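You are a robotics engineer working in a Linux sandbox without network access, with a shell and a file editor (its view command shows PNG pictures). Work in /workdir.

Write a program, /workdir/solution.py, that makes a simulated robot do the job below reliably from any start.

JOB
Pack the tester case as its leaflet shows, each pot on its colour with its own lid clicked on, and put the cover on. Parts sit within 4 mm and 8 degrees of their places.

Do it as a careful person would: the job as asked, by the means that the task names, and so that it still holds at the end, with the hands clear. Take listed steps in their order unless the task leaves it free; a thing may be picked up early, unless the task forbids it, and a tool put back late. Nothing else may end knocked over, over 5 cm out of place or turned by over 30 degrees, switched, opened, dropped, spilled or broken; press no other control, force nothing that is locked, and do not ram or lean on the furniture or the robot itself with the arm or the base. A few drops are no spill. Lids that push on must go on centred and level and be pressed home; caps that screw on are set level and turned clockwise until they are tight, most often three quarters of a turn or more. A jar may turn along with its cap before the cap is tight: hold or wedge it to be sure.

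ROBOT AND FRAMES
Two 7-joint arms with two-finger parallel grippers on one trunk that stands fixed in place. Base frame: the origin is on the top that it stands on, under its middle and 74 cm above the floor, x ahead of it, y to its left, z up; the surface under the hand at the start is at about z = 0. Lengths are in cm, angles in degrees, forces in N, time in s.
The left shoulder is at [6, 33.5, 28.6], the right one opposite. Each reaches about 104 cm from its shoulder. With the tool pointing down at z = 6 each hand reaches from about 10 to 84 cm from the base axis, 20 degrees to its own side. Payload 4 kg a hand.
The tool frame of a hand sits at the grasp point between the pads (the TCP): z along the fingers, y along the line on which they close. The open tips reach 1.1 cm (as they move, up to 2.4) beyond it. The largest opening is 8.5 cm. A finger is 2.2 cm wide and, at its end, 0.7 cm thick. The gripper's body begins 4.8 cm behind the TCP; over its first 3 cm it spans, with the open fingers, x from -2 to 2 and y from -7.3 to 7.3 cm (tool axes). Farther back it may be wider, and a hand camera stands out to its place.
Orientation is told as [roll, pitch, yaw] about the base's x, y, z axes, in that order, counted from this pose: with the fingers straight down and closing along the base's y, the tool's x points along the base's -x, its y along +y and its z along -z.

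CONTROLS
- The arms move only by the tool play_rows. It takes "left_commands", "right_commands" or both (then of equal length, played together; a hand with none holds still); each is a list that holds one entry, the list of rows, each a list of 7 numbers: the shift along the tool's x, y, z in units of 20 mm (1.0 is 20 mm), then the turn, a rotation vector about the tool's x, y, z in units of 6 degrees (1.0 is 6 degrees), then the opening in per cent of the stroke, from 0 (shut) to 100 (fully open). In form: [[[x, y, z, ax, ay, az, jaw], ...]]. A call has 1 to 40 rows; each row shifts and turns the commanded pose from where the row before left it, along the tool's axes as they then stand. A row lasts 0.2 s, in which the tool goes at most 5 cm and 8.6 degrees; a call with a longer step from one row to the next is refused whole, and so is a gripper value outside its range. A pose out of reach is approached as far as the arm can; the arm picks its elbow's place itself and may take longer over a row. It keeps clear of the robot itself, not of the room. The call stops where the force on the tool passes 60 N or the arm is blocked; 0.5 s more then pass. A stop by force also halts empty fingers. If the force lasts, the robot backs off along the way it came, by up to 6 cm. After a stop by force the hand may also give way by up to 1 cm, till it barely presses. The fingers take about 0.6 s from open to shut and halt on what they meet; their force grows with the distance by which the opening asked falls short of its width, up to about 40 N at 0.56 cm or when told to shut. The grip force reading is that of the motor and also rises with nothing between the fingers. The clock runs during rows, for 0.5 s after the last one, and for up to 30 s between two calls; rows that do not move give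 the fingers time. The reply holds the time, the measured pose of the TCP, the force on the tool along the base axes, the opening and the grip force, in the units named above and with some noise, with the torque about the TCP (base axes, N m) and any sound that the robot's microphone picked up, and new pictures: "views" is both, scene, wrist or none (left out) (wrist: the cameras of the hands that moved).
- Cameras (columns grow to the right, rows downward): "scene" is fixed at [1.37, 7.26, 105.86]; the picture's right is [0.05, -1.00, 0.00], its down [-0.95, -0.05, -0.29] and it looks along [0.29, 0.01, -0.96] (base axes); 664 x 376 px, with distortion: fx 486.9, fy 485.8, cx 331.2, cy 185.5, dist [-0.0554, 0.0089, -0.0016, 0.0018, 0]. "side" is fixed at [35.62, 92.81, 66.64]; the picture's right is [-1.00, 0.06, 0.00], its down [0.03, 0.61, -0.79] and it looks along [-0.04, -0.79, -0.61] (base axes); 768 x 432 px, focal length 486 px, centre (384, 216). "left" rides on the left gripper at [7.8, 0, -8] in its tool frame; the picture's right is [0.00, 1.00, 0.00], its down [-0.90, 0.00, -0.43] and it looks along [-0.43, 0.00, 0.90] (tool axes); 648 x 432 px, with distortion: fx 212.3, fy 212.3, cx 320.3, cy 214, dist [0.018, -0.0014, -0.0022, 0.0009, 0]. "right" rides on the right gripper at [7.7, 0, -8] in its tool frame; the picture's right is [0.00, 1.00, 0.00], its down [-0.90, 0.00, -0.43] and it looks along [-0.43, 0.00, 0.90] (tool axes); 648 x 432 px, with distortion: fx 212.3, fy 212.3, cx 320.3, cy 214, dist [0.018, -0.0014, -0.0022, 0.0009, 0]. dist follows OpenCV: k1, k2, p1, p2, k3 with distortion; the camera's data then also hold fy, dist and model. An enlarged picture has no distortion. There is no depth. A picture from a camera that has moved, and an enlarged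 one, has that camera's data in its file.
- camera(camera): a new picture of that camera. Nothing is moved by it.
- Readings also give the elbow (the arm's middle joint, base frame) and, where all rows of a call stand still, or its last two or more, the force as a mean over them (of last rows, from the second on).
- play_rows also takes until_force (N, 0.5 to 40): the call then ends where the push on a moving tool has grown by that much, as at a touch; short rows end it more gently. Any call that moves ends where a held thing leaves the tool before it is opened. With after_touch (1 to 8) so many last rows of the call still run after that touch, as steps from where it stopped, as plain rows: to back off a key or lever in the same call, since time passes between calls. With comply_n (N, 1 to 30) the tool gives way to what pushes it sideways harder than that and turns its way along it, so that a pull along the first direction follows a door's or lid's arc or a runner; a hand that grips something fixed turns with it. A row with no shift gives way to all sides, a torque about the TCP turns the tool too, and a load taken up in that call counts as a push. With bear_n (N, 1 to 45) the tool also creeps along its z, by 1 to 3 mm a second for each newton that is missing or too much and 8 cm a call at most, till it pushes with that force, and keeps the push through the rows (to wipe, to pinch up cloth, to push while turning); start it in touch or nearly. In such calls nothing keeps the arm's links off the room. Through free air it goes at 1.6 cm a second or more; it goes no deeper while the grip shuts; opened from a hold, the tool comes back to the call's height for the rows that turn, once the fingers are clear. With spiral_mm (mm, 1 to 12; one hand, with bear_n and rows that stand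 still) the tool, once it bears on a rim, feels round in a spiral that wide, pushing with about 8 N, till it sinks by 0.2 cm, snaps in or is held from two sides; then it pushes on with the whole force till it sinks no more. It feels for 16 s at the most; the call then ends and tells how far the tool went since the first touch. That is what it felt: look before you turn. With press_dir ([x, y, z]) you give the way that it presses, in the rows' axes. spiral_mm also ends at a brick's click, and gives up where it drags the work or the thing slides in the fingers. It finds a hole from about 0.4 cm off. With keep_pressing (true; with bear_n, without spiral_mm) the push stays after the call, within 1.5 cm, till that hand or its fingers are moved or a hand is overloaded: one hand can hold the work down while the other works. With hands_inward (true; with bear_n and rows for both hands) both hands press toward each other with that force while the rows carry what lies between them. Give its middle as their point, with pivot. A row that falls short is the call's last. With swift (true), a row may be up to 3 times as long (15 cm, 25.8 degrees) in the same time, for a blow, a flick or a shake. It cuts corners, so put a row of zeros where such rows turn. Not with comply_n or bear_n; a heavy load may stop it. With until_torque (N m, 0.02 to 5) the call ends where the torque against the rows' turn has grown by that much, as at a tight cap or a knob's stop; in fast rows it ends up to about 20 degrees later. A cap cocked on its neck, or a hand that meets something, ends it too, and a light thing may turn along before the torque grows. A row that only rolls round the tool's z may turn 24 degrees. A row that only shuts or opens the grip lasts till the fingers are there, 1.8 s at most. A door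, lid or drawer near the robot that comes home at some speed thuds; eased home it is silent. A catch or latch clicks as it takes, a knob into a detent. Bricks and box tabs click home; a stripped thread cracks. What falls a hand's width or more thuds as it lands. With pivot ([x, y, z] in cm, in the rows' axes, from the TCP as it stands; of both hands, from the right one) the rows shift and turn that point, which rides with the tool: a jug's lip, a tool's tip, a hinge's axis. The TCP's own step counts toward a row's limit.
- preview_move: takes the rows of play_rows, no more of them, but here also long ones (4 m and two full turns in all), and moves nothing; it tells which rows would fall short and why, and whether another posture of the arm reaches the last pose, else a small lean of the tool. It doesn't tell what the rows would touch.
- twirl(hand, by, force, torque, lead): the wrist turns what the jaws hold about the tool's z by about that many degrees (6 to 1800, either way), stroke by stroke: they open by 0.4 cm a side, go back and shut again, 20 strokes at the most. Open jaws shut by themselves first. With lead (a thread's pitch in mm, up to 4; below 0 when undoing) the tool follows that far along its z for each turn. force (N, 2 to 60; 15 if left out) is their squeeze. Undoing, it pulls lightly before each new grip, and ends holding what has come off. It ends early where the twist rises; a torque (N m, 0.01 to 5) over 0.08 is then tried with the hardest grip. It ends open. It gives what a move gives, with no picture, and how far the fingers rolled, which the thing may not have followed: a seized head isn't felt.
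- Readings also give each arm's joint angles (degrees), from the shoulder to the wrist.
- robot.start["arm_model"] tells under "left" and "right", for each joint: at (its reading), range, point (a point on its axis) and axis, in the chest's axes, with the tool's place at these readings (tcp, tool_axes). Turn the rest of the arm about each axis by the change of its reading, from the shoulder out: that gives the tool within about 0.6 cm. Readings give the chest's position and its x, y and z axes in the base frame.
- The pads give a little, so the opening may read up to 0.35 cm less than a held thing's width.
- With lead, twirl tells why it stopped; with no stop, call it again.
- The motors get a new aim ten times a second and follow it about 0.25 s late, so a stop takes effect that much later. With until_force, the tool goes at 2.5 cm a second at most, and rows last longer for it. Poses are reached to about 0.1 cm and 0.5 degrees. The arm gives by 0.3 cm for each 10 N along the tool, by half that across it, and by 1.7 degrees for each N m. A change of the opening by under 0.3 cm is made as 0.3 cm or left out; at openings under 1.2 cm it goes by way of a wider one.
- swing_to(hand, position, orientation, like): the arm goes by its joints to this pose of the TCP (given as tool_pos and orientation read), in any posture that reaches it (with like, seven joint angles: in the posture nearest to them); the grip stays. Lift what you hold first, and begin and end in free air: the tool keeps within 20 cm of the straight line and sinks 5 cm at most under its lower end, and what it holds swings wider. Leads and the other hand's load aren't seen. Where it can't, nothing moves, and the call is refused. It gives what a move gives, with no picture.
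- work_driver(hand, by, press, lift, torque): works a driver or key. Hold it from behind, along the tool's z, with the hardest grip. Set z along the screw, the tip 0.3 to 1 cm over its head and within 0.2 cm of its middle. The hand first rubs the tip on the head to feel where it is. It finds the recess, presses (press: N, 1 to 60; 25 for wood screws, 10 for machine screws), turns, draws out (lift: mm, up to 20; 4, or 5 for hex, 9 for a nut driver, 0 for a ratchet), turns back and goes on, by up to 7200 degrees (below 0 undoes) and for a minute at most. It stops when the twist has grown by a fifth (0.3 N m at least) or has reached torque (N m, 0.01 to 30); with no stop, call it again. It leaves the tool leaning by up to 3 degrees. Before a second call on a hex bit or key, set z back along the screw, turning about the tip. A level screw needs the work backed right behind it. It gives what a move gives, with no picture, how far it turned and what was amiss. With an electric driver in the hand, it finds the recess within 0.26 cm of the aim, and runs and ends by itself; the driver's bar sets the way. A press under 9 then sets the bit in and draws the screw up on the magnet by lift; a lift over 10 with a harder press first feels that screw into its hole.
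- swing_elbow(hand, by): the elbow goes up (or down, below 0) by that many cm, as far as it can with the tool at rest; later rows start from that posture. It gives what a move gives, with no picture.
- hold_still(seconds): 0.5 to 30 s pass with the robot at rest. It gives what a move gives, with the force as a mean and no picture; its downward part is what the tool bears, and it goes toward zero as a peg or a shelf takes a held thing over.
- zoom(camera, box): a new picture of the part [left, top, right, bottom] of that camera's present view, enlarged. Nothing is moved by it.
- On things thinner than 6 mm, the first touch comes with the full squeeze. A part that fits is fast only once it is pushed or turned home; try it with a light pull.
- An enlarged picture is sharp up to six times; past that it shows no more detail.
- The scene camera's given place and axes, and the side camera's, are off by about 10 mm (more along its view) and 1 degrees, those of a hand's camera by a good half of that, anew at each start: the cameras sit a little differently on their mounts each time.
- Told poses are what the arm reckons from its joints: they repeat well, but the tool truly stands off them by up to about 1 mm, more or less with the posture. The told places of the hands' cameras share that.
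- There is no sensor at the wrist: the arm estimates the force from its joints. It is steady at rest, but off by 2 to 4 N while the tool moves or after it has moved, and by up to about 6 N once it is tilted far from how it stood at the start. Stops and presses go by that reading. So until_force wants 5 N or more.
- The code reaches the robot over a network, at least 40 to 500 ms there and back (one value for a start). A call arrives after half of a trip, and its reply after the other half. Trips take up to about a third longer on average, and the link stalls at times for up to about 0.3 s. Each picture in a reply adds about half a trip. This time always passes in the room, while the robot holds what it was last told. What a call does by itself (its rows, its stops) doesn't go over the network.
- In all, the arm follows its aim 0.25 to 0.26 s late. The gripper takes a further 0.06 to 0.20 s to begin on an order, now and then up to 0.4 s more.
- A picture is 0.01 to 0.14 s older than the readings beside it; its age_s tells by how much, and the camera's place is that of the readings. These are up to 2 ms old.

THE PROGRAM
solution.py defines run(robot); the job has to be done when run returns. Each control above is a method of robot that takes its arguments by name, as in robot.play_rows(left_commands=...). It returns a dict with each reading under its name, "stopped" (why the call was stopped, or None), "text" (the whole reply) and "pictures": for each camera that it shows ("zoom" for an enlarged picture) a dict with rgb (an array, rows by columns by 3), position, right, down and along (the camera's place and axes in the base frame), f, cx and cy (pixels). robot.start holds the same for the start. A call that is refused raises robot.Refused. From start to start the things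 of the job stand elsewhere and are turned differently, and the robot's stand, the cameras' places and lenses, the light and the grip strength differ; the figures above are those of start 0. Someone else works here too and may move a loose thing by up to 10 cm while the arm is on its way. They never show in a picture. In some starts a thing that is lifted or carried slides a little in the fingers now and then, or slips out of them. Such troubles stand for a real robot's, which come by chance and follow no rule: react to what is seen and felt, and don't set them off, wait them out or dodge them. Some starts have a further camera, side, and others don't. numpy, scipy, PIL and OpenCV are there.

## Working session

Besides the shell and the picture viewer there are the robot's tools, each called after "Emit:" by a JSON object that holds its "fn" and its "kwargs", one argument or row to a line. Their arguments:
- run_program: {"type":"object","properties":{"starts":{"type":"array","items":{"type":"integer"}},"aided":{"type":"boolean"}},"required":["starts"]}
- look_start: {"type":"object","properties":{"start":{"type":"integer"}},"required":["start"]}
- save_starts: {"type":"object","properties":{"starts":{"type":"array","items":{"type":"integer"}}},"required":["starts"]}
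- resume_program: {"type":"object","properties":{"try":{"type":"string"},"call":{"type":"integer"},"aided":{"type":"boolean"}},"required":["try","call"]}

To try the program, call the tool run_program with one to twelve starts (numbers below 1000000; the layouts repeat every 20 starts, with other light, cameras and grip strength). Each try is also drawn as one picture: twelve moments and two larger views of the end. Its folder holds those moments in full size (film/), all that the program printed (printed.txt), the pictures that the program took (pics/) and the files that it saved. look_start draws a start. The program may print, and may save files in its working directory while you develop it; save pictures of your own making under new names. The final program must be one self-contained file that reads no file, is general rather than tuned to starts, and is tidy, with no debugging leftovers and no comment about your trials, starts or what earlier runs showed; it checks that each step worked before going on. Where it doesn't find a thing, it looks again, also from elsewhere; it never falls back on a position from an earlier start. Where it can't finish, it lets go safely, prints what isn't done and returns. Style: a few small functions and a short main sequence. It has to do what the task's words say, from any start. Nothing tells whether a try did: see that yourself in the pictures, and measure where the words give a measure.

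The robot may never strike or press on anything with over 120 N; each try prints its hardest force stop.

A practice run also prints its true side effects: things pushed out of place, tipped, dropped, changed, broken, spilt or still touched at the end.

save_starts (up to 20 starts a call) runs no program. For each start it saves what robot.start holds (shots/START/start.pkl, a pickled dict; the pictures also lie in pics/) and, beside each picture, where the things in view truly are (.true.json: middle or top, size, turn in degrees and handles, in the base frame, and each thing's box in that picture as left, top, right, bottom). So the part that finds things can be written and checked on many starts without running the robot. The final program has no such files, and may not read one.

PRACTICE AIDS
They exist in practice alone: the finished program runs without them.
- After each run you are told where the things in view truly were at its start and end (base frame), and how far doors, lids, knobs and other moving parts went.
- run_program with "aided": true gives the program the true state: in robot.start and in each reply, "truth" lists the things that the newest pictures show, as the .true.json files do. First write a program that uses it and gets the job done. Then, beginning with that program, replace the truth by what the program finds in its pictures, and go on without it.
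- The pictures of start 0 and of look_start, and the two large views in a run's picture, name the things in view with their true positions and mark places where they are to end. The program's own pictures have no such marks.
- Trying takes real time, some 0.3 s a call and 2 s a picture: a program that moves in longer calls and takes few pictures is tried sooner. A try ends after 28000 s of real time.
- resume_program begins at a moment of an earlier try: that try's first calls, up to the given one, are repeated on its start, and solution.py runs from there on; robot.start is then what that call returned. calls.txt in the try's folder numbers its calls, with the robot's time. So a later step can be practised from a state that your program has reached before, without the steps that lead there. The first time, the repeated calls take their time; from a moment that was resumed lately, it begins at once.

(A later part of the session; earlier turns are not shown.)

```bash
cd /workdir && cat src/d_arm.py src/e_bench.py
```

```text
# ---------------------------------------------------------------- arms

FULL_GAP = 8.5
PALM = [cylinder(3.8, (-6.5, -13)), box((-5.8, 0), (-1.8, 1.8), (-7.2, -11.3)),
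        box((6.4, 10.8), (-2.2, 2.2), (-7.5, -12)), box((0, 7.5), (-4.7, 4.7), (-13.5, -17))]
LINK_RADII = np.array([8.5, 6, 5.5, 6.5, 8.5, 6, 5, 5.5, 6.5, 5.5, 5.5, 8, 8])


def tip_reach(gap):
    """How far the finger tips stand beyond the TCP."""
    return np.sqrt(5.67 ** 2 - (gap / 2 - .54) ** 2) - 3.18


def finger_solids(gap, grown=0.):
    half, tip, knuckle = gap / 2 - grown, tip_reach(gap) + grown, min(6.4 + gap / 7, 7.3)
    pad = [(half, tip), (half + .75 + 2 * grown, tip), (half + 1.4, tip - 1.3), (half + 1.4, tip - 3.8), (half, tip - 3.8)]
    links = [(half + .2, tip - 3.8), (half + 1.4, tip - 3), (half + 3.1, tip - 4.8), (knuckle, -6.5), (knuckle, -9), (.7, -8)]
    return [np.array([(x, side * y, z) for y, z in section for x in (-wide - grown, wide + grown)])
            for side in (1, -1) for section, wide in ((pad, 1.1), (links, 1.8))]


def spread_points(solids):
    """Points at the corners of the solids and between them."""
    points = [a + share * (b - a) for solid in solids for a, b in itertools.combinations(solid, 2)
              for share in (0, .25, .5, .75, 1)]
    grid = np.array([point / (.35 if point[2] > -1.5 else .8 if point[2] > -5 else 1.5) for point in points]).round()
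    return np.array(points)[np.unique(grid, axis=0, return_index=True)[1]]


class Arm:
    """One arm: its readings, its kinematics and its moves."""

    def __init__(self, robot, side):
        model, chest = robot.start['arm_model'][side], from_axes(robot.start['chest axes'], robot.start['chest position'])
        self.robot, self.side, self.mount, self.gains = robot, side, np.eye(4), np.ones(3)
        self.rest, self.limits = np.array(model['at']), np.array(model['range'])
        self.tool = chest @ from_axes(model['tool_axes'], model['tcp'])
        self.places, self.axes = carry(chest, np.array(model['point'])), model['axis'] @ chest[:3, :3].T
        self.twists = [np.vstack([np.column_stack([np.cross(np.eye(3), axis), np.cross(place, axis)]), np.zeros(4)])
                       for place, axis in zip(self.places, self.axes)]
        self.snaps, self.setbacks = 0, []
        self.read(robot.start)
        self.opening, picture = FULL_GAP, robot.start['pictures'][side]
        self.camera_in_hand, self.parked = inv(self.pose) @ camera_pose(picture), self.angles
        self.balance(picture)

    def balance(self, picture):
        """Sets the camera's gains: roughly by the hand's own grey parts, then by the wood of the board."""
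        view = View(picture, self)
        grey = view.rgb[(view.mask == 0) & (view.hsv[..., 2] < .3)].mean(0)
        self.gains = HAND_TINT * grey[1] / grey
        for _ in range(2):
            view = View(picture, self)
            self.gains *= WOOD_RGB / np.median(view.rgb[evidence(view.hsv, PAINTS['wood']) * view.mask > 0], 0)

    def read(self, reply):
        self.reply, self.gap = reply, reply[self.side + '_finger_gap']
        self.snaps += 'snap' in str(reply.get('heard'))
        self.angles = np.array(reply[self.side + '_joint angles'])
        turn = Rotation.from_euler('xyz', reply[self.side + '_orientation'], degrees=True).as_rotvec(degrees=True)
        self.pose = self.aim = frame(reply[self.side + '_tool_pos'], turn) @ DOWN

    def holds(self, part):
        return self.gap > part.width - .65

    def chain(self, angles):
        """Tool poses, joint places and joint axes for rows of joint angles."""
        link, places, axes = np.tile(np.eye(4), (len(angles), 1, 1)), [], []
        for place, axis, twist, angle in zip(self.places, self.axes, self.twists, np.radians(angles - self.rest).T):
            places.append(link[:, :3, :3] @ place + link[:, :3, 3])
            axes.append(link[:, :3, :3] @ axis)
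            link = link @ (np.eye(4) + np.sin(angle)[:, None, None] * twist + (1 - np.cos(angle))[:, None, None] * twist @ twist)
        return link @ self.tool, np.stack(places, 1), np.stack(axes, 1)

    def solve(self, poses, angles, steps, free=np.ones(7)):
        """Joint angles for the poses by least-norm steps, and whether they get there."""
        for _ in range(steps):
            tools, places, axes = self.chain(angles)
            error = np.hstack([(poses - tools)[:, :3, 3] / 100, np.radians(turn_of(poses @ inv(tools)))])
            slopes = np.dstack([np.cross(axes, tools[:, None, :3, 3] - places) / 100, axes]) * free[:, None]
            step = np.degrees(slopes @ np.linalg.solve(slopes.swapaxes(1, 2) @ slopes + 1e-5 * np.eye(6), error[..., None]))[..., 0]
            angles = angles + step / np.maximum(1, abs(step).max(1, keepdims=True) / 35)
        return angles, norm(error, axis=1) < .005

    def upright(self, poses, swivel=0):
        """Joint angles for the poses with the elbow on top, and whether they get there."""
        x, y, _ = (carry(poses, np.array([[0, 0, -31.]]))[:, 0] - self.places[1]).T
        angles = np.tile([0, 20., swivel, 100, 0, 60, 0], (len(poses), 1))
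        angles[:, 0] = np.degrees(np.arctan2(y, x)) * self.axes[0, 2] + swivel
        angles, reached = self.solve(poses, angles, 12, np.arange(7) != 2)
        return (angles + 180) % 360 - 180, reached

    def spheres(self, angles):
        """The middles of a row of spheres that enclose the arm."""
        tools, places, _ = self.chain(angles)
        ends = [places[:, 1], places[:, 3], places[:, 5], tools[:, :3, 3]]
        shares = [(k, share) for k in range(2) for share in (0, .25, .5, .75)] + [(2, s) for s in (0, .2, .4, .6, .8)]
        return np.stack([ends[k] + share * (ends[k + 1] - ends[k]) for k, share in shares], 1)

    def play(self, poses, opening=None, rest=0, **options):
        """Takes the TCP through these poses, with the jaws at this opening. Rows count from the commanded pose, aim."""
        self.opening = self.opening if opening is None else min(opening, FULL_GAP)
        corners = [self.aim, *poses, *[poses[-1]] * rest]
        path = np.concatenate([[self.aim], *map(line, corners, corners[1:])])
        steps = inv(path[:-1]) @ path[1:]
        rows = np.column_stack([steps[:, :3, 3] / 2, turn_of(steps) / 6, np.full(len(steps), 100 * self.opening / FULL_GAP)])
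        for first in range(0, len(rows), 40):
            self.read(self.robot.play_rows(**{self.side + '_commands': [rows[first:first + 40].tolist()]}, **options))
            if self.reply['stopped']:
                return
        if np.less(apart(path[-1], self.pose), (.25, 1.2)).all() and 'bear_n' not in options:
            self.aim = nudge(path[-1], between(path[-1], self.pose) / 3)

    def swing(self, angles, splits=2):
        """Goes by the joints to this posture, in stages if the robot refuses the whole way. Tells whether it got there."""
        pose = self.chain(angles[None])[0][0]
        orientation = Rotation.from_matrix((pose @ DOWN)[:3, :3]).as_euler('xyz', degrees=True)
        try:
            self.read(self.robot.swing_to(hand=self.side, position=pose[:3, 3].tolist(),
                                          orientation=orientation.tolist(), like=angles.tolist()))
        except self.robot.Refused:
            return splits > 0 and all(self.swing(stop, splits - 1) for stop in ((self.angles + angles) / 2, angles))
        if self.reply['stopped']:
            raise Trouble(self.reply['stopped'])
        return True

    def view(self, points=None):
        """A new picture: the whole of it, or enlarged to show these points."""
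        if points is None:
            return View(self.robot.camera(camera=self.side)['pictures'][self.side], self)
        whole = self.robot.start['pictures'][self.side]
        local = carry(inv(self.pose @ self.camera_in_hand @ self.mount), points)
        pixels = (whole['cx'], whole['cy']) + whole['f'] * local[:, :2] / local[:, 2:].clip(min=.5)
        size = np.array(whole['rgb'].shape[1::-1])
        half = size / 2 * np.clip((np.ptp(pixels, axis=0) / size).max(), 1 / 5, 1)
        middle = np.clip((pixels.min(0) + pixels.max(0)) / 2, half, size - half)
        edges = np.r_[middle - half, middle + half].astype(int).tolist()
        return View(self.robot.zoom(camera=self.side, box=edges)['pictures']['zoom'], self)


# ---------------------------------------------------------------- the bench and moves over it

FLAT = np.diag([1, 1, 0, 0, 0, 1.])[[0, 1, 5]]
JOINT_MARGINS = np.array([10, 6, 10, 3, 10, 6, 12])
HAND_POINTS = spread_points(finger_solids(FULL_GAP) + finger_solids(3) + PALM)
OPEN_SPACE = np.array([32, 0, 0])
PARKING = {'left': (2, 50, 30), 'right': (8, -44, 30)}


def fixture(*solids):
    return Shape([block((1, 1), (0, 1), .1, '', '')], solids)


class Bench:
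    """All that is known of the room, and moves of the arms that keep clear of it."""

    def __init__(self, robot):
        self.arms, self.busy = [Arm(robot, 'left'), Arm(robot, 'right')], None
        self.board, self.case = Thing('board', board_shape(), frame([36, 10, 0])), Thing('case', case_shape())
        leaflets = np.vstack([box((17.5, 40), (-44, 44), (0,)), box((32.5, 40), (-44, 44), (27,))])
        walls = box((-99, 99), (-99, -60.1), (0, 150)), box((36, 99), (-99, 99), (0, 150))
        self.room = Thing('room', fixture(leaflets, *walls), self.board.pose)
        pole = np.vstack([cylinder(2.2, (9,), (-2.4, 0)), cylinder(2.2, (80,), (-17, 0))])
        self.stand = Thing('stand', fixture(cylinder(5, (0, 7)), box((-13, 7.5), (-3, 3), (6.5, 11)), pole), np.eye(4))
        self.fixed = [Thing('table', fixture(box((-99, 99), (-99, 99), (-9, 0))), np.eye(4)), self.room, self.stand]
        self.fixed += [Thing('base', fixture(cylinder(4.8, (0, 22)), cylinder(7, (22, 34))), frame(arm.places[0] * (1, 1, 0)))
                       for arm in self.arms]
        self.parts = leaflet()

    def known(self):
        return [part for part in self.parts if part.pose is not None]

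    def held_by(self, *holders):
        return [part for part in self.parts if part.holder in holders]

    def things(self):
        """All that stands on the table, as far as it is known."""
        return self.fixed[2:] + [self.case] * (self.case.pose is not None) + self.known()

    def clearance(self, tools, points, skip=()):
        """For each obstacle and tool pose, the least distance from these points of the hand."""
        world, gaps = carry(tools, points), []
        for thing in [self.fixed[0], self.board, self.room] + self.things():
            if thing not in [*skip, *self.held_by(*self.arms)]:
                corners, distance = thing.corners(), np.full(world.shape[:2], 4.)
                near = ((world > corners.min(0) - 4) & (world < corners.max(0) + 4)).all(-1)
                distance[near] = thing.distance(world[near]).clip(max=4)
                gaps.append(distance.min(1) - (thing in self.fixed[1:]) - .3 * thing.shape.clear)
        return np.array(gaps)

    def slack(self, arm, angles):
        """How well each posture keeps from the joints' limits, the room and the other arm; it is usable above 0."""
        other = self.arms[arm is self.arms[0]]
        spheres, limits = arm.spheres(angles), np.minimum(angles - arm.limits[:, 0], arm.limits[:, 1] - angles)
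        spacing = norm(spheres[:, :, None] - other.spheres(other.parked[None]), axis=-1) - LINK_RADII - LINK_RADII[:, None]
        room = np.minimum(self.room.distance(spheres), self.stand.distance(spheres)) - LINK_RADII
        return np.column_stack([(limits - JOINT_MARGINS) / 4, (angles[:, 5] - 8) / 4, room[:, 1:11] - 1,
                                spacing.min(2) - 3]).min(1)

    def postures(self, arm, tools):
        """The best joint angles for each tool pose, and their slack."""
        options = [arm.upright(tools, swivel) for swivel in (20, 50, -10)]
        slacks = np.array([np.where(reached, self.slack(arm, angles), -9) for angles, reached in options])
        best, index = slacks.clip(max=4).argmax(0), np.arange(len(tools))
        return np.array([angles for angles, _ in options])[best, index], slacks[best, index]

    def margins(self, arm, angles, load, floor):
        """What each posture has to spare toward the arm's limits, each obstacle and the least height of the load."""
        tools = arm.chain(angles)[0]
        return np.vstack([self.slack(arm, angles), self.clearance(tools, load) - 1, carry(tools, load)[..., 2].min(1) - floor + 1])

    def swing_is_free(self, arm, first, last, *load):
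        """Whether the swing runs fairly straight and keeps clear of everything, or as clear as it begins."""
        angles = np.linspace(first, last, 4 + int(abs(last - first).max() / 4))
        places = arm.chain(angles)[0][:, :3, 3]
        stray = places - np.linspace(places[0], places[-1], len(places))
        if stray[:, 2].min() < -4 or norm(stray, axis=1).max() > 17:
            return False
        margins = self.margins(arm, angles, *load)
        return (margins >= np.minimum(0, margins[:, :1] - .3)).all()

    def detour(self, arm, ends, *load):
        """Postures that join two postures by free swings, found by growing a random tree from each; or None."""
        trees = [[[end]] for end in ends]
        for step in range(800):
            side = step % 2
            path, rest = [tree[int(len(tree) * RANDOM.random() ** 2)] for tree in (trees[side], trees[1 - side])]
            stops = path[-1] + np.outer(np.linspace(.6, 0, 24), rest[-1] - path[-1]) + RANDOM.normal(0, min(4 + step / 2, 12), (24, 7))
            for stop in stops[self.margins(arm, stops, *load).min(0) > .3][:4]:
                if self.swing_is_free(arm, path[-1], stop, *load):
                    trees[side].append(path + [stop])
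                    if self.swing_is_free(arm, rest[-1], stop, *load):
                        return self.shortened(arm, (path + [stop] + rest[::-1])[::-1 if side else 1], *load)
                    break

    def shortened(self, arm, stops, *load):
        for first, last in sorted(itertools.combinations(range(len(stops)), 2), key=lambda pair: pair[0] - pair[1]):
            if last > first + 1 and self.swing_is_free(arm, stops[first], stops[last], *load):
                return self.shortened(arm, stops[:first + 1] + stops[last:], *load)
        return stops

    def route(self, arm, goal, direct, load, floor):
        """Postures that lead from above the hand to above the goal by free swings, or None."""
        ends = np.array([arm.angles, self.postures(arm, goal[None])[0][0]])
        tools = arm.chain(ends)[0]
        lifts = floor - carry(tools, load)[..., 2].min(1)
        tops = [arm.solve(frame(np.outer((lifts + extra).clip(min=0), (0, 0, 1))) @ tools, ends, 5) for extra in (0, 3.5, 8)]
        for stops, reached in tops if direct else ():
            if reached.all() and self.swing_is_free(arm, *stops, load, floor):
                return stops
        return self.detour(arm, tops[0][0], load, floor)

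    def travel(self, arm, goal, opening=None, load=HAND_POINTS, floor=11):
        """Lifts the hand, swings it across and lowers it to the goal."""
        for attempt in range(4):
            stops = self.route(arm, goal, not attempt, load, floor)
            if stops is None:
                break
            lift = (arm.chain(np.array([arm.angles, stops[0]]))[0][:, 2, 3]) @ (-1, 1)
            if lift > .2:
                self.move(arm, [raised(arm.pose, lift)])
            if all(map(arm.swing, stops[1:])):
                return self.move(arm, [goal], opening)
        arm.setbacks.append(goal)
        raise Trouble(f'the {arm.side} hand has no free way')

    def move(self, arm, path, opening=None):
        arm.play(path, opening, rest=1)
        if arm.reply['stopped'] or norm((arm.pose - path[-1])[:3, 3]) > 1:
            raise Trouble(f'the {arm.side} hand did not get through: {arm.reply["stopped"]}')

    def best_pose(self, arm, tools, costs=0):
        """The easiest of these poses in free air."""
        slack = np.minimum(self.postures(arm, tools)[1], self.clearance(tools, HAND_POINTS).min(0) * 2 - 3)
        if slack.max() < 0:
            raise Trouble(f'the {arm.side} hand cannot get there')
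        return tools[np.argmin(np.where(slack < 0, 99, costs + 2 * np.exp(-slack / 2)))]

    def park(self, arm):
        shifts = box((0, 6), (0, 6, 12), (0, 8))
        tools = products(frame(PARKING[arm.side] + shifts), about('z', np.arange(90, 271, 45))) @ DOWN
        self.travel(arm, self.best_pose(arm, self.board.pose @ tools, np.dot((.15, .005), apart(tools[2], tools))))
        arm.parked, self.busy = arm.angles, None

    def use(self, arm):
        """Gets the other arm out of the way."""
        if self.busy not in (arm, None):
            self.park(self.busy)
        self.busy = arm

    def aim(self, arm, target, distance, yaw=180):
        """Brings the hand camera over the target."""
        self.use(arm)
        turns = np.array(list(itertools.product((0, -20, 20), (0, -20, 20), range(-150, 181, 30))))
        sight = carry(arm.camera_in_hand, distance * np.array([[0, -.24, .97]]))[0]
        tools = frame(target) @ about('z', yaw + turns[:, 2]) @ DOWN @ frame(turn=turns * (1, 1, 0)) @ frame(-sight)
        self.travel(arm, self.best_pose(arm, tools, abs(turns) @ (.04, .04, .02)), opening=FULL_GAP)

    def fit_case(self, views, reach):
        """Fits the case and what is packed in it to the views. Returns how well it fits; 0 if it is not there."""
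        case, old, cover = self.case, self.case.pose, self.parts[-1]
        if cover.pose is not None and cover.hides(views[0].eye, old[None, :3, 3], 0)[0]:
            views = [view.dehazed(case) for view in views]
        case.pose = frame(old[:3, 3] * (1, 1, 0), turn_of(old) * (0, 0, 1))
        freedom = np.diag([1, 1, .4, 0, 0, 3]) * reach + np.diag([0, 0, 0, 1, 1, 0]) * (reach >= 1)
        support = best_fit(case, views, self.things(), freedom, reach, self.held_by(case))
        self.case_fit = support, *agreement(case, views, self.things())  # DEBUG
        if support + max(agreement(case, views, self.things())[1], 0) / 3 > .7:
            return support
        case.pose = old
        return 0

    def find_case(self, views):
        """Looks for the case by the colours of its wells. Returns how well it fits; 0 if it is not found."""
        case, old = self.case, self.case.pose
        spots = np.vstack([view.cast(view.blobs('blue'), FOAM_TOP) for view in views]) * (1, 1, 0)
        spots = spots[norm(spots - OPEN_SPACE, axis=1) < 45]
        if len(spots):
            poses = products(frame(spots), about('z', np.arange(0, 360, 15)) @ frame(np.negative(WELLS[4] + (0,))))
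            poses = poses[np.argsort(-score(case.shape, poses, views))[:12]]
            case.pose = search(case.shape, poses, views, FLAT * [[.8], [.8], [6]])
            support = self.fit_case(views, 1)
            if support > .5 and agreement(case, views, self.things())[0] > 40:
                return support
        case.pose = old
        return 0

    def find_board(self, views):
        """Takes the board to lie under the case, and fits it to the views if there are any."""
        board, freedom = self.board, FLAT * [[2], [2], [.7]]
        board.pose = frame(self.case.pose[:3, 3] * (1, 1, 0) + (5.5, 0, 0))
        if views:
            hint = search(board.shape, board.pose[None], views, freedom)
            best_fit(board, views, self.things(), freedom, .8, tries=12, hint=hint, enough=.75)
        self.room.pose = board.pose

    def calibrate(self, views):
        """Finds how the hand cameras sit on their mounts, from their views of the case."""
        case = self.case
        seen = [(view, view.project(case.corners()[:16])) for view in views if self.find_case([view]) > .7]
        if min(sum(view.arm is arm for view, _ in seen) for arm in self.arms) < 2:
            raise Trouble('the case cannot be made out')

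        def misses(x):
            for arm, (shift, turn) in zip(self.arms, x[3:].reshape(2, 2, 3)):
                arm.mount = frame(shift, turn)
            case.pose = frame([*x[:2], 0], [0, 0, x[2]])
            return np.r_[np.ravel([(view.project(case.corners()[:16]) - pixels) / view.f for view, pixels in seen]) * 300, x[3:] * 3]

        misses(least_squares(misses, np.r_[case.pose[:2, 3], turn_of(case.pose)[2], np.zeros(12)], loss='soft_l1').x)
```

```bash
cd /workdir && cat src/f_finding.py
```

```text
# ---------------------------------------------------------------- finding the parts

YAWS = about('z', np.arange(0, 360, 20))
SURE = .7


def ground(bench, points):
    """The height of what lies under these points."""
    heights = np.zeros(points.shape[:-1])
    for thing, half, top in ((bench.board, (16.25, 42.25), BOARD_TOP), (bench.case, (9.3, 11.1), FOAM_TOP)):
        heights[(abs(carry(inv(thing.pose), points)[..., :2]) < half).all(-1)] = top
    return heights


def settled(bench, part, poses, loose=False):
    """The poses, raised or lowered till the part touches the ground. Loose, it may lie higher or in a well."""
    corners, poses = carry(poses, part.shape.corners), poses.copy()
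    rise = (ground(bench, corners) - corners[..., 2]).max(-1)
    poses[..., 2, 3] += (rise - part.depth * (part.depth > 1)).clip(min=0) if loose else rise
    return poses


def oddness(bench, part):
    """How far the part's pose is from rest: the gap under its middle in cm, and more if it leans steeply."""
    points = np.vstack([part.corners(), carry(part.pose, part.shape.dots)])
    gaps = np.min([points[:, 2] - ground(bench, points)] + [other.distance(points) for other in bench.things() if other is not part], 0)
    sides = (points - part.pose[:3, 3]) @ cylinder(1, (0,)).T > -.1
    gap, lean = np.where(sides, gaps[:, None], 9).min(0).max(), abs((tilt(part.pose) + 45) % 90 - 45)
    return np.clip(gap - .3, 0, 3.7) + np.clip(lean / 10 - 2.5, 0, .6) if part.holder is None else 0


def sureness(bench, part, views, support):
    """From the share of its edges that are met and from its paints: how sure (up to 2) the part's pose is."""
    shown, agreed = agreement(part, views, bench.things())
    return (support + min(agreed, 2 * support)) * shown / (shown + 2) + .4 * part.shape.clear - oddness(bench, part) / 8


def shows_other_face(lid, view):
    """Whether the view shows the other face of a lid than its pose says. The hollow face is darker than its rim."""
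    side = np.sign(carry(inv(lid.pose), view.eye[None])[0, 2])
    rim, inside = [view.hsv[view.pixels(carry(lid.pose, cylinder(radius, (.6 * side,))))][:, 2] for radius in (1.72, 1.42)]
    return (np.mean(inside < .85 * rim) > .5) == (side > 0)


def refit(bench, part, poses, views, spread=1., loose=False):
    """How sure the pose is that fits the views best near these, and that pose. At an edge the part may lean."""
    shape, old, middle = part.shape, part.pose, poses[0, :3, 3]
    rim = (carry(poses[0], shape.corners)[:, None] + cylinder(1.3 * spread, (0,))).reshape(-1, 3)
    heights, loose, turn = ground(bench, rim), loose or ground(bench, middle[None])[0] > BOARD_TOP, 25 / shape.radius
    uphill = (heights - heights.min()) @ (rim - middle) * (1, 1, 0)
    tip = turn * (loose or uphill.any())
    lean = np.r_[0, 0, 0, np.cross(uphill, (0, 0, 1))] * 2 * tip / (norm(uphill) + .01)
    freedom, results = np.diag([.3, .3, .05 + tip / 100 + loose / 3, tip / 2, tip / 2, turn / 2]), []
    roaming = np.diag([.7, .7, 0, tip * loose, tip * loose, turn])
    roaming[2, :3] = loose * (views[0].eye - middle) / norm(views[0].eye - middle)
    for amount, reach in ((0, 1), (1, 1), (-1, 1), (0, 2.5), (.7, 1.5), (1.3, 1)):
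        part.pose = search(shape, nudge(poses, amount * lean), views, roaming * spread,
                           lambda poses: settled(bench, part, poses, loose), .02 if loose else .25)
        for _ in range(2):
            support = best_fit(part, views, bench.things(), freedom, max(.3 * reach, shape.radius / 20), tries=2 + 4 * shape.clear)
            if not (part.clicks and shows_other_face(part, views[0])):
                break
            part.pose = part.pose @ about('x', 180)
        fitted, part.pose = part.pose, settled(bench, part, part.pose[None], loose)[0]
        results.append((sureness(bench, part, views, support) - max(apart(fitted, part.pose)[0] - .25, 0) / 2, support, part.pose))
        if support > GOOD_FIT + .1 * loose or results[0][0] < .4:
            break
    part.pose = old
    sure, _, pose = max(results, key=lambda result: result[0] + result[1])
    return sure, pose


def vacant(bench, point, margin=.05):
    """Whether this point is over the table and in no known thing but the case."""
    x, y, _ = point - bench.board.pose[:3, 3]
    return (point[0] > -8 and x < 18 and -59 < y < 56
            and all(thing.distance(point[None])[0] > margin for thing in bench.things() if thing is not bench.case))


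def seeing(bench, point, views):
    """The two views that show this point best."""
    others = [thing for thing in bench.things() if thing.distance(point[None])[0] > 0]
    views = [view for view in views if view.shows(point[None], None, others)[0]]
    return sorted(views, key=lambda view: norm(view.eye - point) / view.f)[:2]


def has_room(bench, part, pose):
    """Whether the part could lie in this pose without cutting into the room or another loose part."""
    body, others = Thing('', part.shape, pose), [other for other in bench.held_by(None) if other.pose is not None]
    gaps = [bench.room.distance(body.corners())] + [body.distance(carry(other.pose, other.shape.dots)) for other in others]
    return vacant(bench, pose[:3, 3], -.3) and np.hstack(gaps).min() > -.5


def spots_of(bench, part, key, views):
    """Where the views show a key paint of the part, each with the direction to the camera."""
    shape, spots = part.shape, []
    height = (shape.corners[:, 2].max() + abs(shape.marks[key][2])) / 2 - shape.corners[:, 2].min()
    for view in views:
        pixels = view.blobs(key)
        pixels = pixels[norm(view.cast(pixels, FLOOR) - view.eye, axis=1) < (42 if key in ('paper', 'bright') else 99)]
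        pixels = pixels[norm((view.cast(pixels, FLOOR) - (bench.case.pose @ part.seat)[:3, 3])[:, :2], axis=1) > 1.5]
        for spot in view.cast(pixels, ground(bench, view.cast(pixels, height + 2))[:, None] + height):
            if all(norm(spot - other) > 1.2 for other, _ in spots) and (part.tries or seeing(bench, spot, [view])):
                spots.append((spot, (view.eye - spot) / norm(view.eye - spot)))
    return spots


def guesses(bench, part, key, spot, sight):
    """Sets of poses at the spot: one for each way that the part rests and, after a mishap, some any way up."""
    mark = frame(-part.shape.marks[key])
    for rest in part.rests[:1 if part.large and not part.tries else None] if vacant(bench, spot) else ():
        places = frame(spot + RANDOM.normal(0, .6, (12 * len(YAWS), 3))) @ np.tile(YAWS, (12, 1, 1))
        rolls = part.symmetries[RANDOM.integers(len(part.symmetries), size=len(places))]
        yield settled(bench, part, places @ rest @ rolls @ mark), .2 * np.allclose(rest, np.eye(4)), False
    for _ in range(3 if part.tries and not part.large and vacant(bench, spot + 4 * sight) else 0):
        places = spot + RANDOM.normal(0, .4, (2000, 3)) + RANDOM.uniform(-1, 4, (2000, 1)) * sight
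        turns = Rotation.from_quat(RANDOM.normal(size=(2000, 4))).as_rotvec(degrees=True)
        yield settled(bench, part, frame(places, turns) @ mark, True), 0, True


def candidates(bench, part, views):
    """Poses in which the views show a part like this one, and how sure each is."""
    found, ranked = [], []
    for pose in () if part.last is None else (part.last, bench.case.pose @ part.seat):
        if apart(pose, part.last)[0] < 6 and (best := seeing(bench, pose[:3, 3], views)):
            found.append((*refit(bench, part, pose[None], best), part))
    spots = [(key, *spot) for key in list(part.shape.marks)[:None if part.tries else 1] for spot in spots_of(bench, part, key, views)]
    for key, spot, sight in spots:
        for poses, bonus, loose in guesses(bench, part, key, spot, sight):
            if best := seeing(bench, spot + 4 * sight * loose, views):
                scores = score(part.shape, poses, best) - (bench.room.distance(carry(poses, part.shape.corners)).min(1) < -.8)
                poses = poses[np.argsort(-scores)[:5]]
                if scores.max() + bonus > .1 and vacant(bench, poses[0, :3, 3], -.3):
                    ranked.append((scores.max() + bonus, poses, best, loose))
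    for _, poses, best, loose in sorted(ranked, key=lambda guess: -guess[0])[:10]:
        found.append((*refit(bench, part, poses, best, loose=loose), part))
    return found


def look(bench, views):
    """Brings the belief in line with the views: checks the known things, then seeks the missing parts."""
    shown, agreed = agreement(bench.case, views, bench.things())
    if shown > 50 and agreed < .4:
        bench.find_case(views)
    for part in bench.known():
        shown, agreed = agreement(part, views, bench.things())
        if shown > 20 and part.holder is None:
            sure, pose = refit(bench, part, part.pose[None], seeing(bench, part.pose[:3, 3], views) or views, .3)
            if sure > part.sure - .1:
                part.pose, part.sure = pose, sure
            elif agreed < 0 and sure < SURE:
                part.forget()
    large = [part for part in bench.parts if part.large]
    for group, least in ((large, 1.25), ([part for part in bench.parts if part.clicks], 1.45), (bench.parts, 0)):
        found = [guess for part in group if part.pose is None for guess in candidates(bench, part, views)]
        for sure, pose, part in sorted(found, key=lambda guess: -guess[0]):
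            if part.pose is None and sure > max(least, part.doubt) and has_room(bench, part, pose):
                part.pose, part.sure = pose, sure


def around(point, *halves):
    """The corners of a level rectangle round this point."""
    return point + box(*[(-half, half) for half in np.broadcast_to(halves, 2)], (0,))


def survey(bench, target, yaw=180, distance=35):
    """Views of the table round the target, from the hand that gets there."""
    for arm in bench.arms[::1 if target[1] > -3 else -1]:
        try:
            bench.aim(arm, target, distance, yaw)
            return [arm.view(), arm.view(around(target, distance * .46, distance * .6))]
        except Trouble:
            continue
    return []


def stations(bench):
    """Points over which the hands look for parts, from right to left."""
    right, middle, left = carry(bench.board.pose, box((3,), (-27, 0, 27), (2,)))
    return [right, np.array([13, -17, 2]), np.array([13, 12, 2]), middle, left]


def circle_case(bench, arm):
    """Views of the case from four sides."""
    middle, (x, y, _), views = bench.case.pose[:3, 3], bench.case.pose[:3, 3] - arm.places[0], []
    sides = [(100, 30), (35, 21), (-35, 30), (-100, 21)]
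    for side, distance in sides[::-1 if arm.angles[6] * arm.axes[0, 2] > 0 else 1]:
        bench.aim(arm, middle + (0, 0, FOAM_TOP), distance, 180 + np.degrees(np.arctan2(y, x)) - side)
        views.append(arm.view(around(middle + (0, 0, FOAM_TOP), 14)))
    return views


def get_bearings(bench):
    """Finds the case, the hand cameras' true places, the board and the parts."""
    left, right = bench.arms
    for target in ((30, 12, 0), (30, 0, 0), (30, 24, 0)):
        bench.aim(left, target, 44)
        if bench.find_case([left.view()]):
            break
    else:
        raise Trouble('the case is not to be seen')
    bench.find_board([])
    close, views = [], []
    for arm in (right, left):
        close += circle_case(bench, arm)
        for target in stations(bench):
            if (target[1] > -3) == (arm is left):
                views += survey(bench, target)
    for _ in range(3):
        bench.calibrate(views[::2] + close)
    bench.find_board(views[::2])
    look(bench, views)


def locate(bench, part, yaw):
    """Looks for a part whose place is not known: where it was last, then everywhere."""
    near = [] if part.last is None else [(part.last[:3, 3] * (1, 1, 0), yaw + turn, 28) for turn in (0, -70)]
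    margins = [(target, yaw, 30) for target in carry(bench.board.pose, box((0,), (-48, 46), (2,)))]
    for target in near + [(target, yaw, 35) for target in stations(bench)] + [((0, y, 2), 270, 28) for y in (-17, 17)] + margins:
        if part.pose is None:
            look(bench, survey(bench, *target))
    if part.pose is None:
        raise Trouble('it is not to be seen')
```

```bash
cd /workdir && cat src/g_handling.py
```

```text
# ---------------------------------------------------------------- picking and placing

CARRY = 7.8
TRIES = 12
BACK = frame([0, 0, -3])


@functools.cache
def hand_points(*gaps):
    return spread_points([solid for gap in gaps for solid in finger_solids(gap)] + PALM)


def above(tool):
    return raised(tool @ BACK, 6)


def awkwardness(bench, part, tools, least, opening=None, skip=()):
    """For each arm and each tool pose at the part: a cost, infinite where the hand does not fit or reach."""
    costs, lean = np.full((2, len(tools)), np.inf), 180 - tilt(tools)
    usable, opening = np.flatnonzero(lean < 65), part.width if opening is None else opening
    gaps = bench.clearance(tools[usable], hand_points(opening, opening + .5), [part, *skip])
    usable, gaps = usable[gaps.min(0) > least], gaps[:, gaps.min(0) > least]
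    crowding = 3 * (np.exp(-gaps[:2] / .08).sum(0) + np.exp(-gaps[2:] / .35).sum(0))
    for arm, row in zip(bench.arms, costs if len(usable) else ()):
        slack = bench.postures(arm, np.concatenate([tools[usable], above(tools[usable])]))[1].reshape(2, -1).min(0)
        stretch = norm(tools[usable, :3, 3] - arm.places[1], axis=1) / 30
        row[usable] = np.where(slack > 0, lean[usable] / 25 + crowding + stretch + 2 * np.exp(-slack / 1.5), np.inf)
        for goal in arm.setbacks:
            distance, angle = apart(goal, tools)
            row += 3 * (distance < 12) * (angle < 20)
    return costs


def plan(bench, part, goals, whim):
    """The arm, the tool pose for the pick, and the part's pose at the goal; None if no grip serves both ends."""
    picks, places = products(part.pose @ part.symmetries, part.grips), products(goals, part.grips)
    taking, putting = awkwardness(bench, part, picks, .08), awkwardness(bench, part, places, .05)
    putting += norm(((places @ bench.arms[0].camera_in_hand) - bench.case.pose)[:, :2, 3], axis=1) / 12
    for arm, row in zip(bench.arms, taking):
        distance, angle = apart(arm.pose, above(picks))
        row += np.minimum(distance / 10 + angle / 40, 2.5) + angle / 400 if arm is bench.busy else 3.8
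    taking, putting = [(costs + whim * RANDOM.random(costs.shape)).reshape(2, -1, len(part.grips)) for costs in (taking, putting)]
    total = taking.min(1) + putting.min(1) + part.grip_costs + whim * RANDOM.random((2, len(part.grips)))
    side, grip = np.unravel_index(total.argmin(), total.shape)
    if np.isfinite(total.min()):
        symmetry, goal = part.symmetries[taking[side, :, grip].argmin()], goals[putting[side, :, grip].argmin()]
        return bench.arms[side], part.pose @ symmetry @ part.grips[grip], goal @ inv(symmetry)


def halfway_over(bench, part, upright):
    """Poses on the way from upside down to these: a round part lies on its side, a long one leans past its tipping point."""
    if part.large:
        room = bench.clearance(raised(upright, 1), part.shape.corners, [part]).min(0)
        turned = settled(bench, part, products(upright[room > .9], frame([[4, 0, 0], [-4, 0, 0]], [[0, 75, 0], [0, -75, 0]])))
    else:
        turned = settled(bench, part, upright @ about('y', -90))
        turned = turned[np.isfinite(awkwardness(bench, part, turned @ part.grips[6], .2)).any(0)]
    if len(turned):
        yield products(turned, part.symmetries)


def free_spots(bench, part):
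    """Sets of like poses for the part on near places of the board with room round them: upright, halfway over, upside down."""
    grid = box(np.arange(-12, 11, 2), np.arange(-34, 35, 2), (0,))
    poses = settled(bench, part, frame(carry(bench.board.pose, grid), [0, 0, np.copysign(90, part.pose[1, 0])]))
    room = bench.clearance(poses, part.shape.corners * (1.2, 1.2, 1), [part, bench.board, bench.fixed[0]]).min(0)
    merit, spots = 2 * room + 30 * (room > 1) + 9 * (ground(bench, poses[:, :3, 3]) == BOARD_TOP) - apart(part.pose, poses)[0] / 25, []
    for _ in range(7):
        spots.append(poses[merit.argmax()])
        merit -= 5 * (apart(spots[-1], poses)[0] < 9)
    for spot in spots[:3]:
        yield spot @ part.symmetries
    for spot in spots if len(part.rests) > 1 else ():
        yield from halfway_over(bench, part, frame(spot[:3, 3]) @ YAWS)
    yield spots[part.tries % len(spots)] @ about('x', 180) @ part.symmetries


def feel(arm, path, force=8, step=1.5, opening=None):
    """Moves gently along the path till the hand touches something. Returns how far from its end that was."""
    corners = [arm.aim, *path]
    arm.play(np.concatenate([line(*leg, step) for leg in zip(corners, corners[1:])]), opening, until_force=force)
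    return apart(arm.pose, path[-1])[0]


def bear(arm, path, **options):
    """Moves along the path with a light push downward."""
    arm.play(path, bear_n=8, press_dir=(-arm.aim[2, :3]).tolist(), **options)


def pick(bench, part, goals, whim):
    """Takes hold of the part in a way that suits one of the goals. Returns the arm and that goal, or None."""
    for visit in range(4):
        move = plan(bench, part, goals, whim * (visit == 0))
        if move is None:
            return None
        arm, tool, goal = move
        distance, angle = apart(arm.pose, above(tool))
        if visit and arm is bench.busy and distance < 5 and angle < 50:
            break
        bench.use(arm)
        bench.travel(arm, above(tool), opening=part.width + 3)
        part.forget()
        look(bench, [arm.view(around(part.last[:3, 3], part.shape.radius + 5))])
        if part.pose is None:
            look(bench, [arm.view()])
        if part.pose is None:
            raise Trouble('it is no longer there')
    else:
        raise Trouble('it does not stay in its place')
    openings = part.width + np.array([1.4, .9, .5])
    gaps = np.array([bench.clearance(tool[None], hand_points(opening), [part]).min() for opening in openings])
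    bench.move(arm, [above(tool)], openings[np.argmax(gaps >= min(.2, gaps[-1] - .03))])
    if feel(arm, [tool @ BACK, tool]) > .35:
        raise Trouble('the fingers met something')
    if arm.reply['stopped']:
        arm.play([raised(arm.pose, .25)])
    arm.play([arm.aim], 0)
    if not arm.holds(part) or arm.gap > part.width + .5:
        part.forget()
        raise Trouble('the fingers did not close on it')
    part.pass_to(arm)
    return arm, goal


def sight(bench, arm, part, views):
    """Measures how the part sits in the fingers."""
    if not arm.holds(part):
        raise Trouble('it has slipped out')
    turn = 14 / part.shape.radius
    slides = np.kron(np.eye(2), arm.pose[:3, :3].T) * np.c_[[.35, .05, .3, turn * (part.width > 2) / 2 + .3, turn, .5]]
    hint = search(part.shape, part.pose[None], views[-1:], slides * 1.5)
    support = best_fit(part, views, bench.things(), slides, .35, tries=16, hint=hint, enough=.92)
    part.held_fit = support, *agreement(part, views, bench.things())  # DEBUG
    if max(sureness(bench, part, views, support), support) < SURE:
        raise Trouble('it cannot be made out in the fingers')


def place(bench, arm, part, base, goal):
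    """Sets the held part down at the goal, which is given relative to the case or the board."""
    def tool(height):
        return raised(base.pose @ goal @ inv(part.offset), height)

    def proud():
        return (arm.pose - tool(0))[2, 3]

    def measure(reach):
        views = [arm.view(), arm.view(carry(part.pose, part.shape.corners[abs(part.shape.corners).max(1) < 6.5] * 1.4))]
        sight(bench, arm, part, views)
        if base is bench.case and not (bench.fit_case(views, reach) or bench.find_case(views[:1])):
            raise Trouble('the case is not to be seen')

    high, enough = CARRY - carry(base.pose @ goal, part.shape.corners)[:, 2].min(), .65 * min(part.depth, .85)
    for _ in range(3):
        load = np.vstack([hand_points(part.width), carry(part.offset, part.shape.corners)])
        bench.travel(arm, tool(high), load=load, floor=CARRY)
        measure(.5)
        if apart(arm.pose, tool(high))[0] < 3:
            break
    for trial in range(4):
        if bench.clearance(tool(0)[None], hand_points(part.width + .3)).min() < -.1:
            raise Trouble('the fingers have no room there')
        if feel(arm, [tool(proud()), tool(part.depth + .8)]) > .5:
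            raise Trouble('something is in the way')
        measure(.6 if trial else .3)
        aside = frame(RANDOM.normal(0, .06 * trial, 3) * (1, 1, 0) + JOG(trial, base is bench.case))
        feel(arm, [aside @ tool(part.depth + .6), aside @ tool(-.4)], 6, .2)
        if not arm.holds(part):
            raise Trouble('it has slipped out')
        if proud() > enough:
            log('   spiral from', round(proud(), 2), arm.pose[:3, 3])
            bear(arm, [arm.aim] * 2, spiral_mm=3)
        elif part.depth < .6 and base is bench.case:
            bear(arm, frame(np.outer((.2, .2, -.2, -.2, 0), part.pose[:3, 0])) @ arm.aim)
        log('   proud', round(proud(), 2), 'hold', P6(part.offset), np.round(part.held_fit, 2), 'case', P6(bench.case.pose), np.round(bench.case_fit, 2))
        if proud() < enough:
            return
        bench.move(arm, [raised(arm.pose, part.depth + .8 - proud())])
    raise Trouble('it does not go in')


def let_go(bench, arm):
    """Opens the fingers a little and draws the hand back."""
    for part in bench.held_by(arm):
        part.pass_to(None)
    arm.play([arm.aim], max(arm.opening, arm.gap + .5))
    if arm.pose[2, 3] < 14:
        arm.play([arm.pose @ BACK, above(arm.pose)], rest=1)


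def press_home(bench, arm, lid):
    """Presses on the middle of a lid with shut fingers. Tells whether it clicked or is as low as a shut lid."""
    top = (bench.case.pose @ lid.seat)[:3, 3] + (0, 0, .6)
    tools = frame(top) @ about('z', np.arange(0, 360, 15)) @ DOWN @ frame([0, 0, -tip_reach(0)])
    hover = bench.best_pose(arm, raised(tools, 5), apart(arm.pose, tools)[1] / 20)
    bench.move(arm, [hover], 0)
    feel(arm, [raised(hover, -3.8), *line(raised(hover, -3.8), raised(hover, -5.3), .25)], 6)
    touch = arm.pose[2, 3] - tools[0, 2, 3]
    if touch < .6:
        arm.play([arm.aim], rest=5, bear_n=30)
    proud = arm.pose[2, 3] - tools[0, 2, 3]
    log('   pressed', round(touch, 2), round(proud, 2), arm.snaps)
    arm.play([raised(hover, 2)], rest=1)
    return arm.snaps > 0 or abs(proud) < .12


def seat_errors(bench, part):
    """How far the part is from its seat, and the angle to each of its like poses there."""
    seat = bench.case.pose @ part.seat
    x, y, z = (part.pose - seat)[:3, 3]
    return norm([x, y, max(z - .1, 0)]), apart(seat @ part.symmetries, part.pose)[1]


def is_seated(bench, part):
    distance, angles = seat_errors(bench, part)
    rise = part.corners()[:, 2].max() - carry(bench.case.pose @ part.seat, part.shape.corners)[:, 2].max()
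    return distance < .3 + .15 * part.clicks and rise < .37 + .3 * part.clicks and angles.min() < (9 if len(angles) > 2 else 5)


def check(bench, part, views):
    """Measures where a part lies that has been put in; it is lost if it is not there."""
    support = best_fit(part, views, bench.things(), np.diag([.2, .2, .2, *[8 / part.shape.radius] * 3]), .4)
    sure = sureness(bench, part, views, support)
    log('   check', part.name, round(sure, 2), round(support, 2), P6(inv(bench.case.pose) @ part.pose), part.seat[:3, 3], np.round(bench.case_fit, 2))
    if max(sure, support) < SURE:
        part.forget()


def set_aside(bench, part, whim):
    """Puts the part on a free spot of the board. Tells whether it could be taken."""
    for goals in free_spots(bench, part):
        held = pick(bench, part, goals, whim)
        if held:
            place(bench, held[0], part, bench.board, inv(bench.board.pose) @ held[1])
            let_go(bench, held[0])
            return True
    return False


def drag(bench, part):
    """Draws a part toward free room under the tips of the shut fingers."""
    ways, body = cylinder(1, (0,)), np.vstack([part.corners(), carry(part.pose, part.shape.dots)])
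    crowding = sum(np.exp(-bench.clearance(frame(ways * far + (0, 0, .3)), body, [part])).sum(0) for far in (1, 3))
    column = part.pose[:3, 3] + np.outer(np.arange(0, 7, .1), (0, 0, 1))
    turns = products(about('z', np.arange(0, 360, 30)), about('y', [0, -20, 20, -35, 35]))
    on_top = frame(column[np.argmax(part.distance(column) > 0)]) @ turns @ DOWN @ frame([0, 0, -tip_reach(0)])
    for way in ways[np.argsort(crowding + RANDOM.random(len(ways)) / 8)[:6]]:
        tools = frame(way * part.width / 6) @ on_top
        costs = awkwardness(bench, part, tools, 0, 0) + awkwardness(bench, part, frame(3 * way) @ tools, 0, 0)
        if np.isfinite(costs.min()):
            side, choice = np.unravel_index(costs.argmin(), costs.shape)
            arm, tool = bench.arms[side], tools[choice]
            bench.use(arm)
            bench.travel(arm, above(tool), opening=0)
            feel(arm, [raised(tool, 1), *line(raised(tool, 1), raised(tool, -1.2), .3)], 6)
            bear(arm, line(arm.aim, frame(3 * way) @ arm.aim, .5))
            return bench.move(arm, [raised(arm.pose, 8)])
    raise Trouble('the fingers cannot get at it')


def make_room(bench, part, whim):
    """Helps a part that no grip can bring into its seat: moves it to a free spot, or what hems it in, or drags it out."""
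    if set_aside(bench, part, whim) or part.pose is None:
        return
    lids = [lid for lid in bench.held_by(bench.case) if lid.clicks]
    gaps = {other: other.distance(part.corners()).min() for other in bench.known()
            if other is not part and all(apart(lid.pose, other.pose)[0] > 2 for lid in lids)}
    alone = awkwardness(bench, part, products(part.pose @ part.symmetries, part.grips), .08, skip=gaps)
    hemmed_in = (False, np.isfinite(alone.min()), True)[part.tries % 3]
    for other in sorted(gaps, key=lambda other: (other.holder is bench.case, gaps[other])) if hemmed_in else ():
        loose = other.holder is None
        if gaps[other] < (7 if loose else 2.5) and other.pose is not None and set_aside(bench, other, whim):
            if loose or part.pose is None or set_aside(bench, part, whim):
                return
    if part.pose is not None:
        drag(bench, part)


def put_in(bench, part, whim):
    """One try at bringing the part into its seat, or at making that possible."""
    if is_seated(bench, part):
        arm = bench.arms[0] if bench.busy is None else bench.busy
        bench.aim(arm, part.pose[:3, 3], 20)
    else:
        on_edge = part.clicks and tilt(part.pose) > 50
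        held = None if on_edge else pick(bench, part, bench.case.pose @ part.seat @ part.symmetries, whim)
        if held is None:
            if whim:
                make_room(bench, part, whim)
            return part.forget()
        arm, goal = held
        arm.snaps = 0
        place(bench, arm, part, bench.case, inv(bench.case.pose) @ goal)
        let_go(bench, arm)
    if not (part.clicks and press_home(bench, arm, part)):
        views = [arm.view(around(part.pose[:3, 3], part.shape.radius + 7))]
        bench.fit_case(views, .6)
        check(bench, part, views)
        if part.clicks or part.pose is None or not is_seated(bench, part):
            return
    part.holder, part.offset = bench.case, part.seat @ part.symmetries[seat_errors(bench, part)[1].argmin()]


def put_down(bench, arm, part):
    """Sets a held part on a free spot or, if none can be reached, on what is under it."""
    for goals in free_spots(bench, part):
        costs = awkwardness(bench, part, goals @ inv(part.offset), 0)[bench.arms.index(arm)]
        if np.isfinite(costs.min()) and arm.holds(part):
            with contextlib.suppress(Trouble):
                return place(bench, arm, part, bench.board, inv(bench.board.pose) @ goals[costs.argmin()])
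    if arm.holds(part):
        feel(arm, [raised(arm.pose, -part.corners()[:, 2].min())])


def recover(bench):
    """Empties the hand after a trouble."""
    arm = bench.busy
    for part in bench.held_by(arm) if arm else ():
        put_down(bench, arm, part)
        part.forget()
    if arm:
        let_go(bench, arm)


def pack(bench, parts):
    """Keeps trying with the first of these parts that is not in its seat. Tells whether they all get in."""
    while waiting := [part for part in parts if part.holder is not bench.case]:
        part = waiting[0]
        if part.tries == TRIES:
            return False
        try:
            log('PART', part.name, part.tries, P6(part.pose))
            TAG[0] = part.name
            part.doubt = max(1.05 - .05 * part.tries, SURE)
            locate(bench, part, (180, 180, 110, 250)[part.tries % 4])
            put_in(bench, part, min(part.tries, 2))
        except Trouble as trouble:
            print(f'{part.name}: {trouble}')
            log('TROUBLE', trouble)
            recover(bench)
            part.forget()
        part.tries += 1
    return True


def inspect(bench):
    """Looks once more at what is packed. What has left its seat is to be packed again."""
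    views = survey(bench, bench.case.pose[:3, 3] + (0, 0, FOAM_TOP), distance=25)
    if views and bench.fit_case(views, .4):
        for part in bench.held_by(bench.case)[len(COLOURS):]:
            part.pass_to(None)
            check(bench, part, views)
            if part.pose is not None and is_seated(bench, part):
                part.pass_to(bench.case)


def run(robot):
    bench = Bench(robot)
    *contents, cover = bench.parts
    contents = [part for part in contents if not any(word in part.name for word in SKIP)]  # DEBUG
    try:
        get_bearings(bench)
        if pack(bench, contents):
            inspect(bench)
            pack(bench, [*contents, cover])
        bench.use(None)
    except Trouble as trouble:
        print(trouble)
    left = [part.name for part in bench.parts if part.holder is not bench.case]
    print('Not done: ' + ', '.join(left) if left else 'The case is packed and covered.')
```

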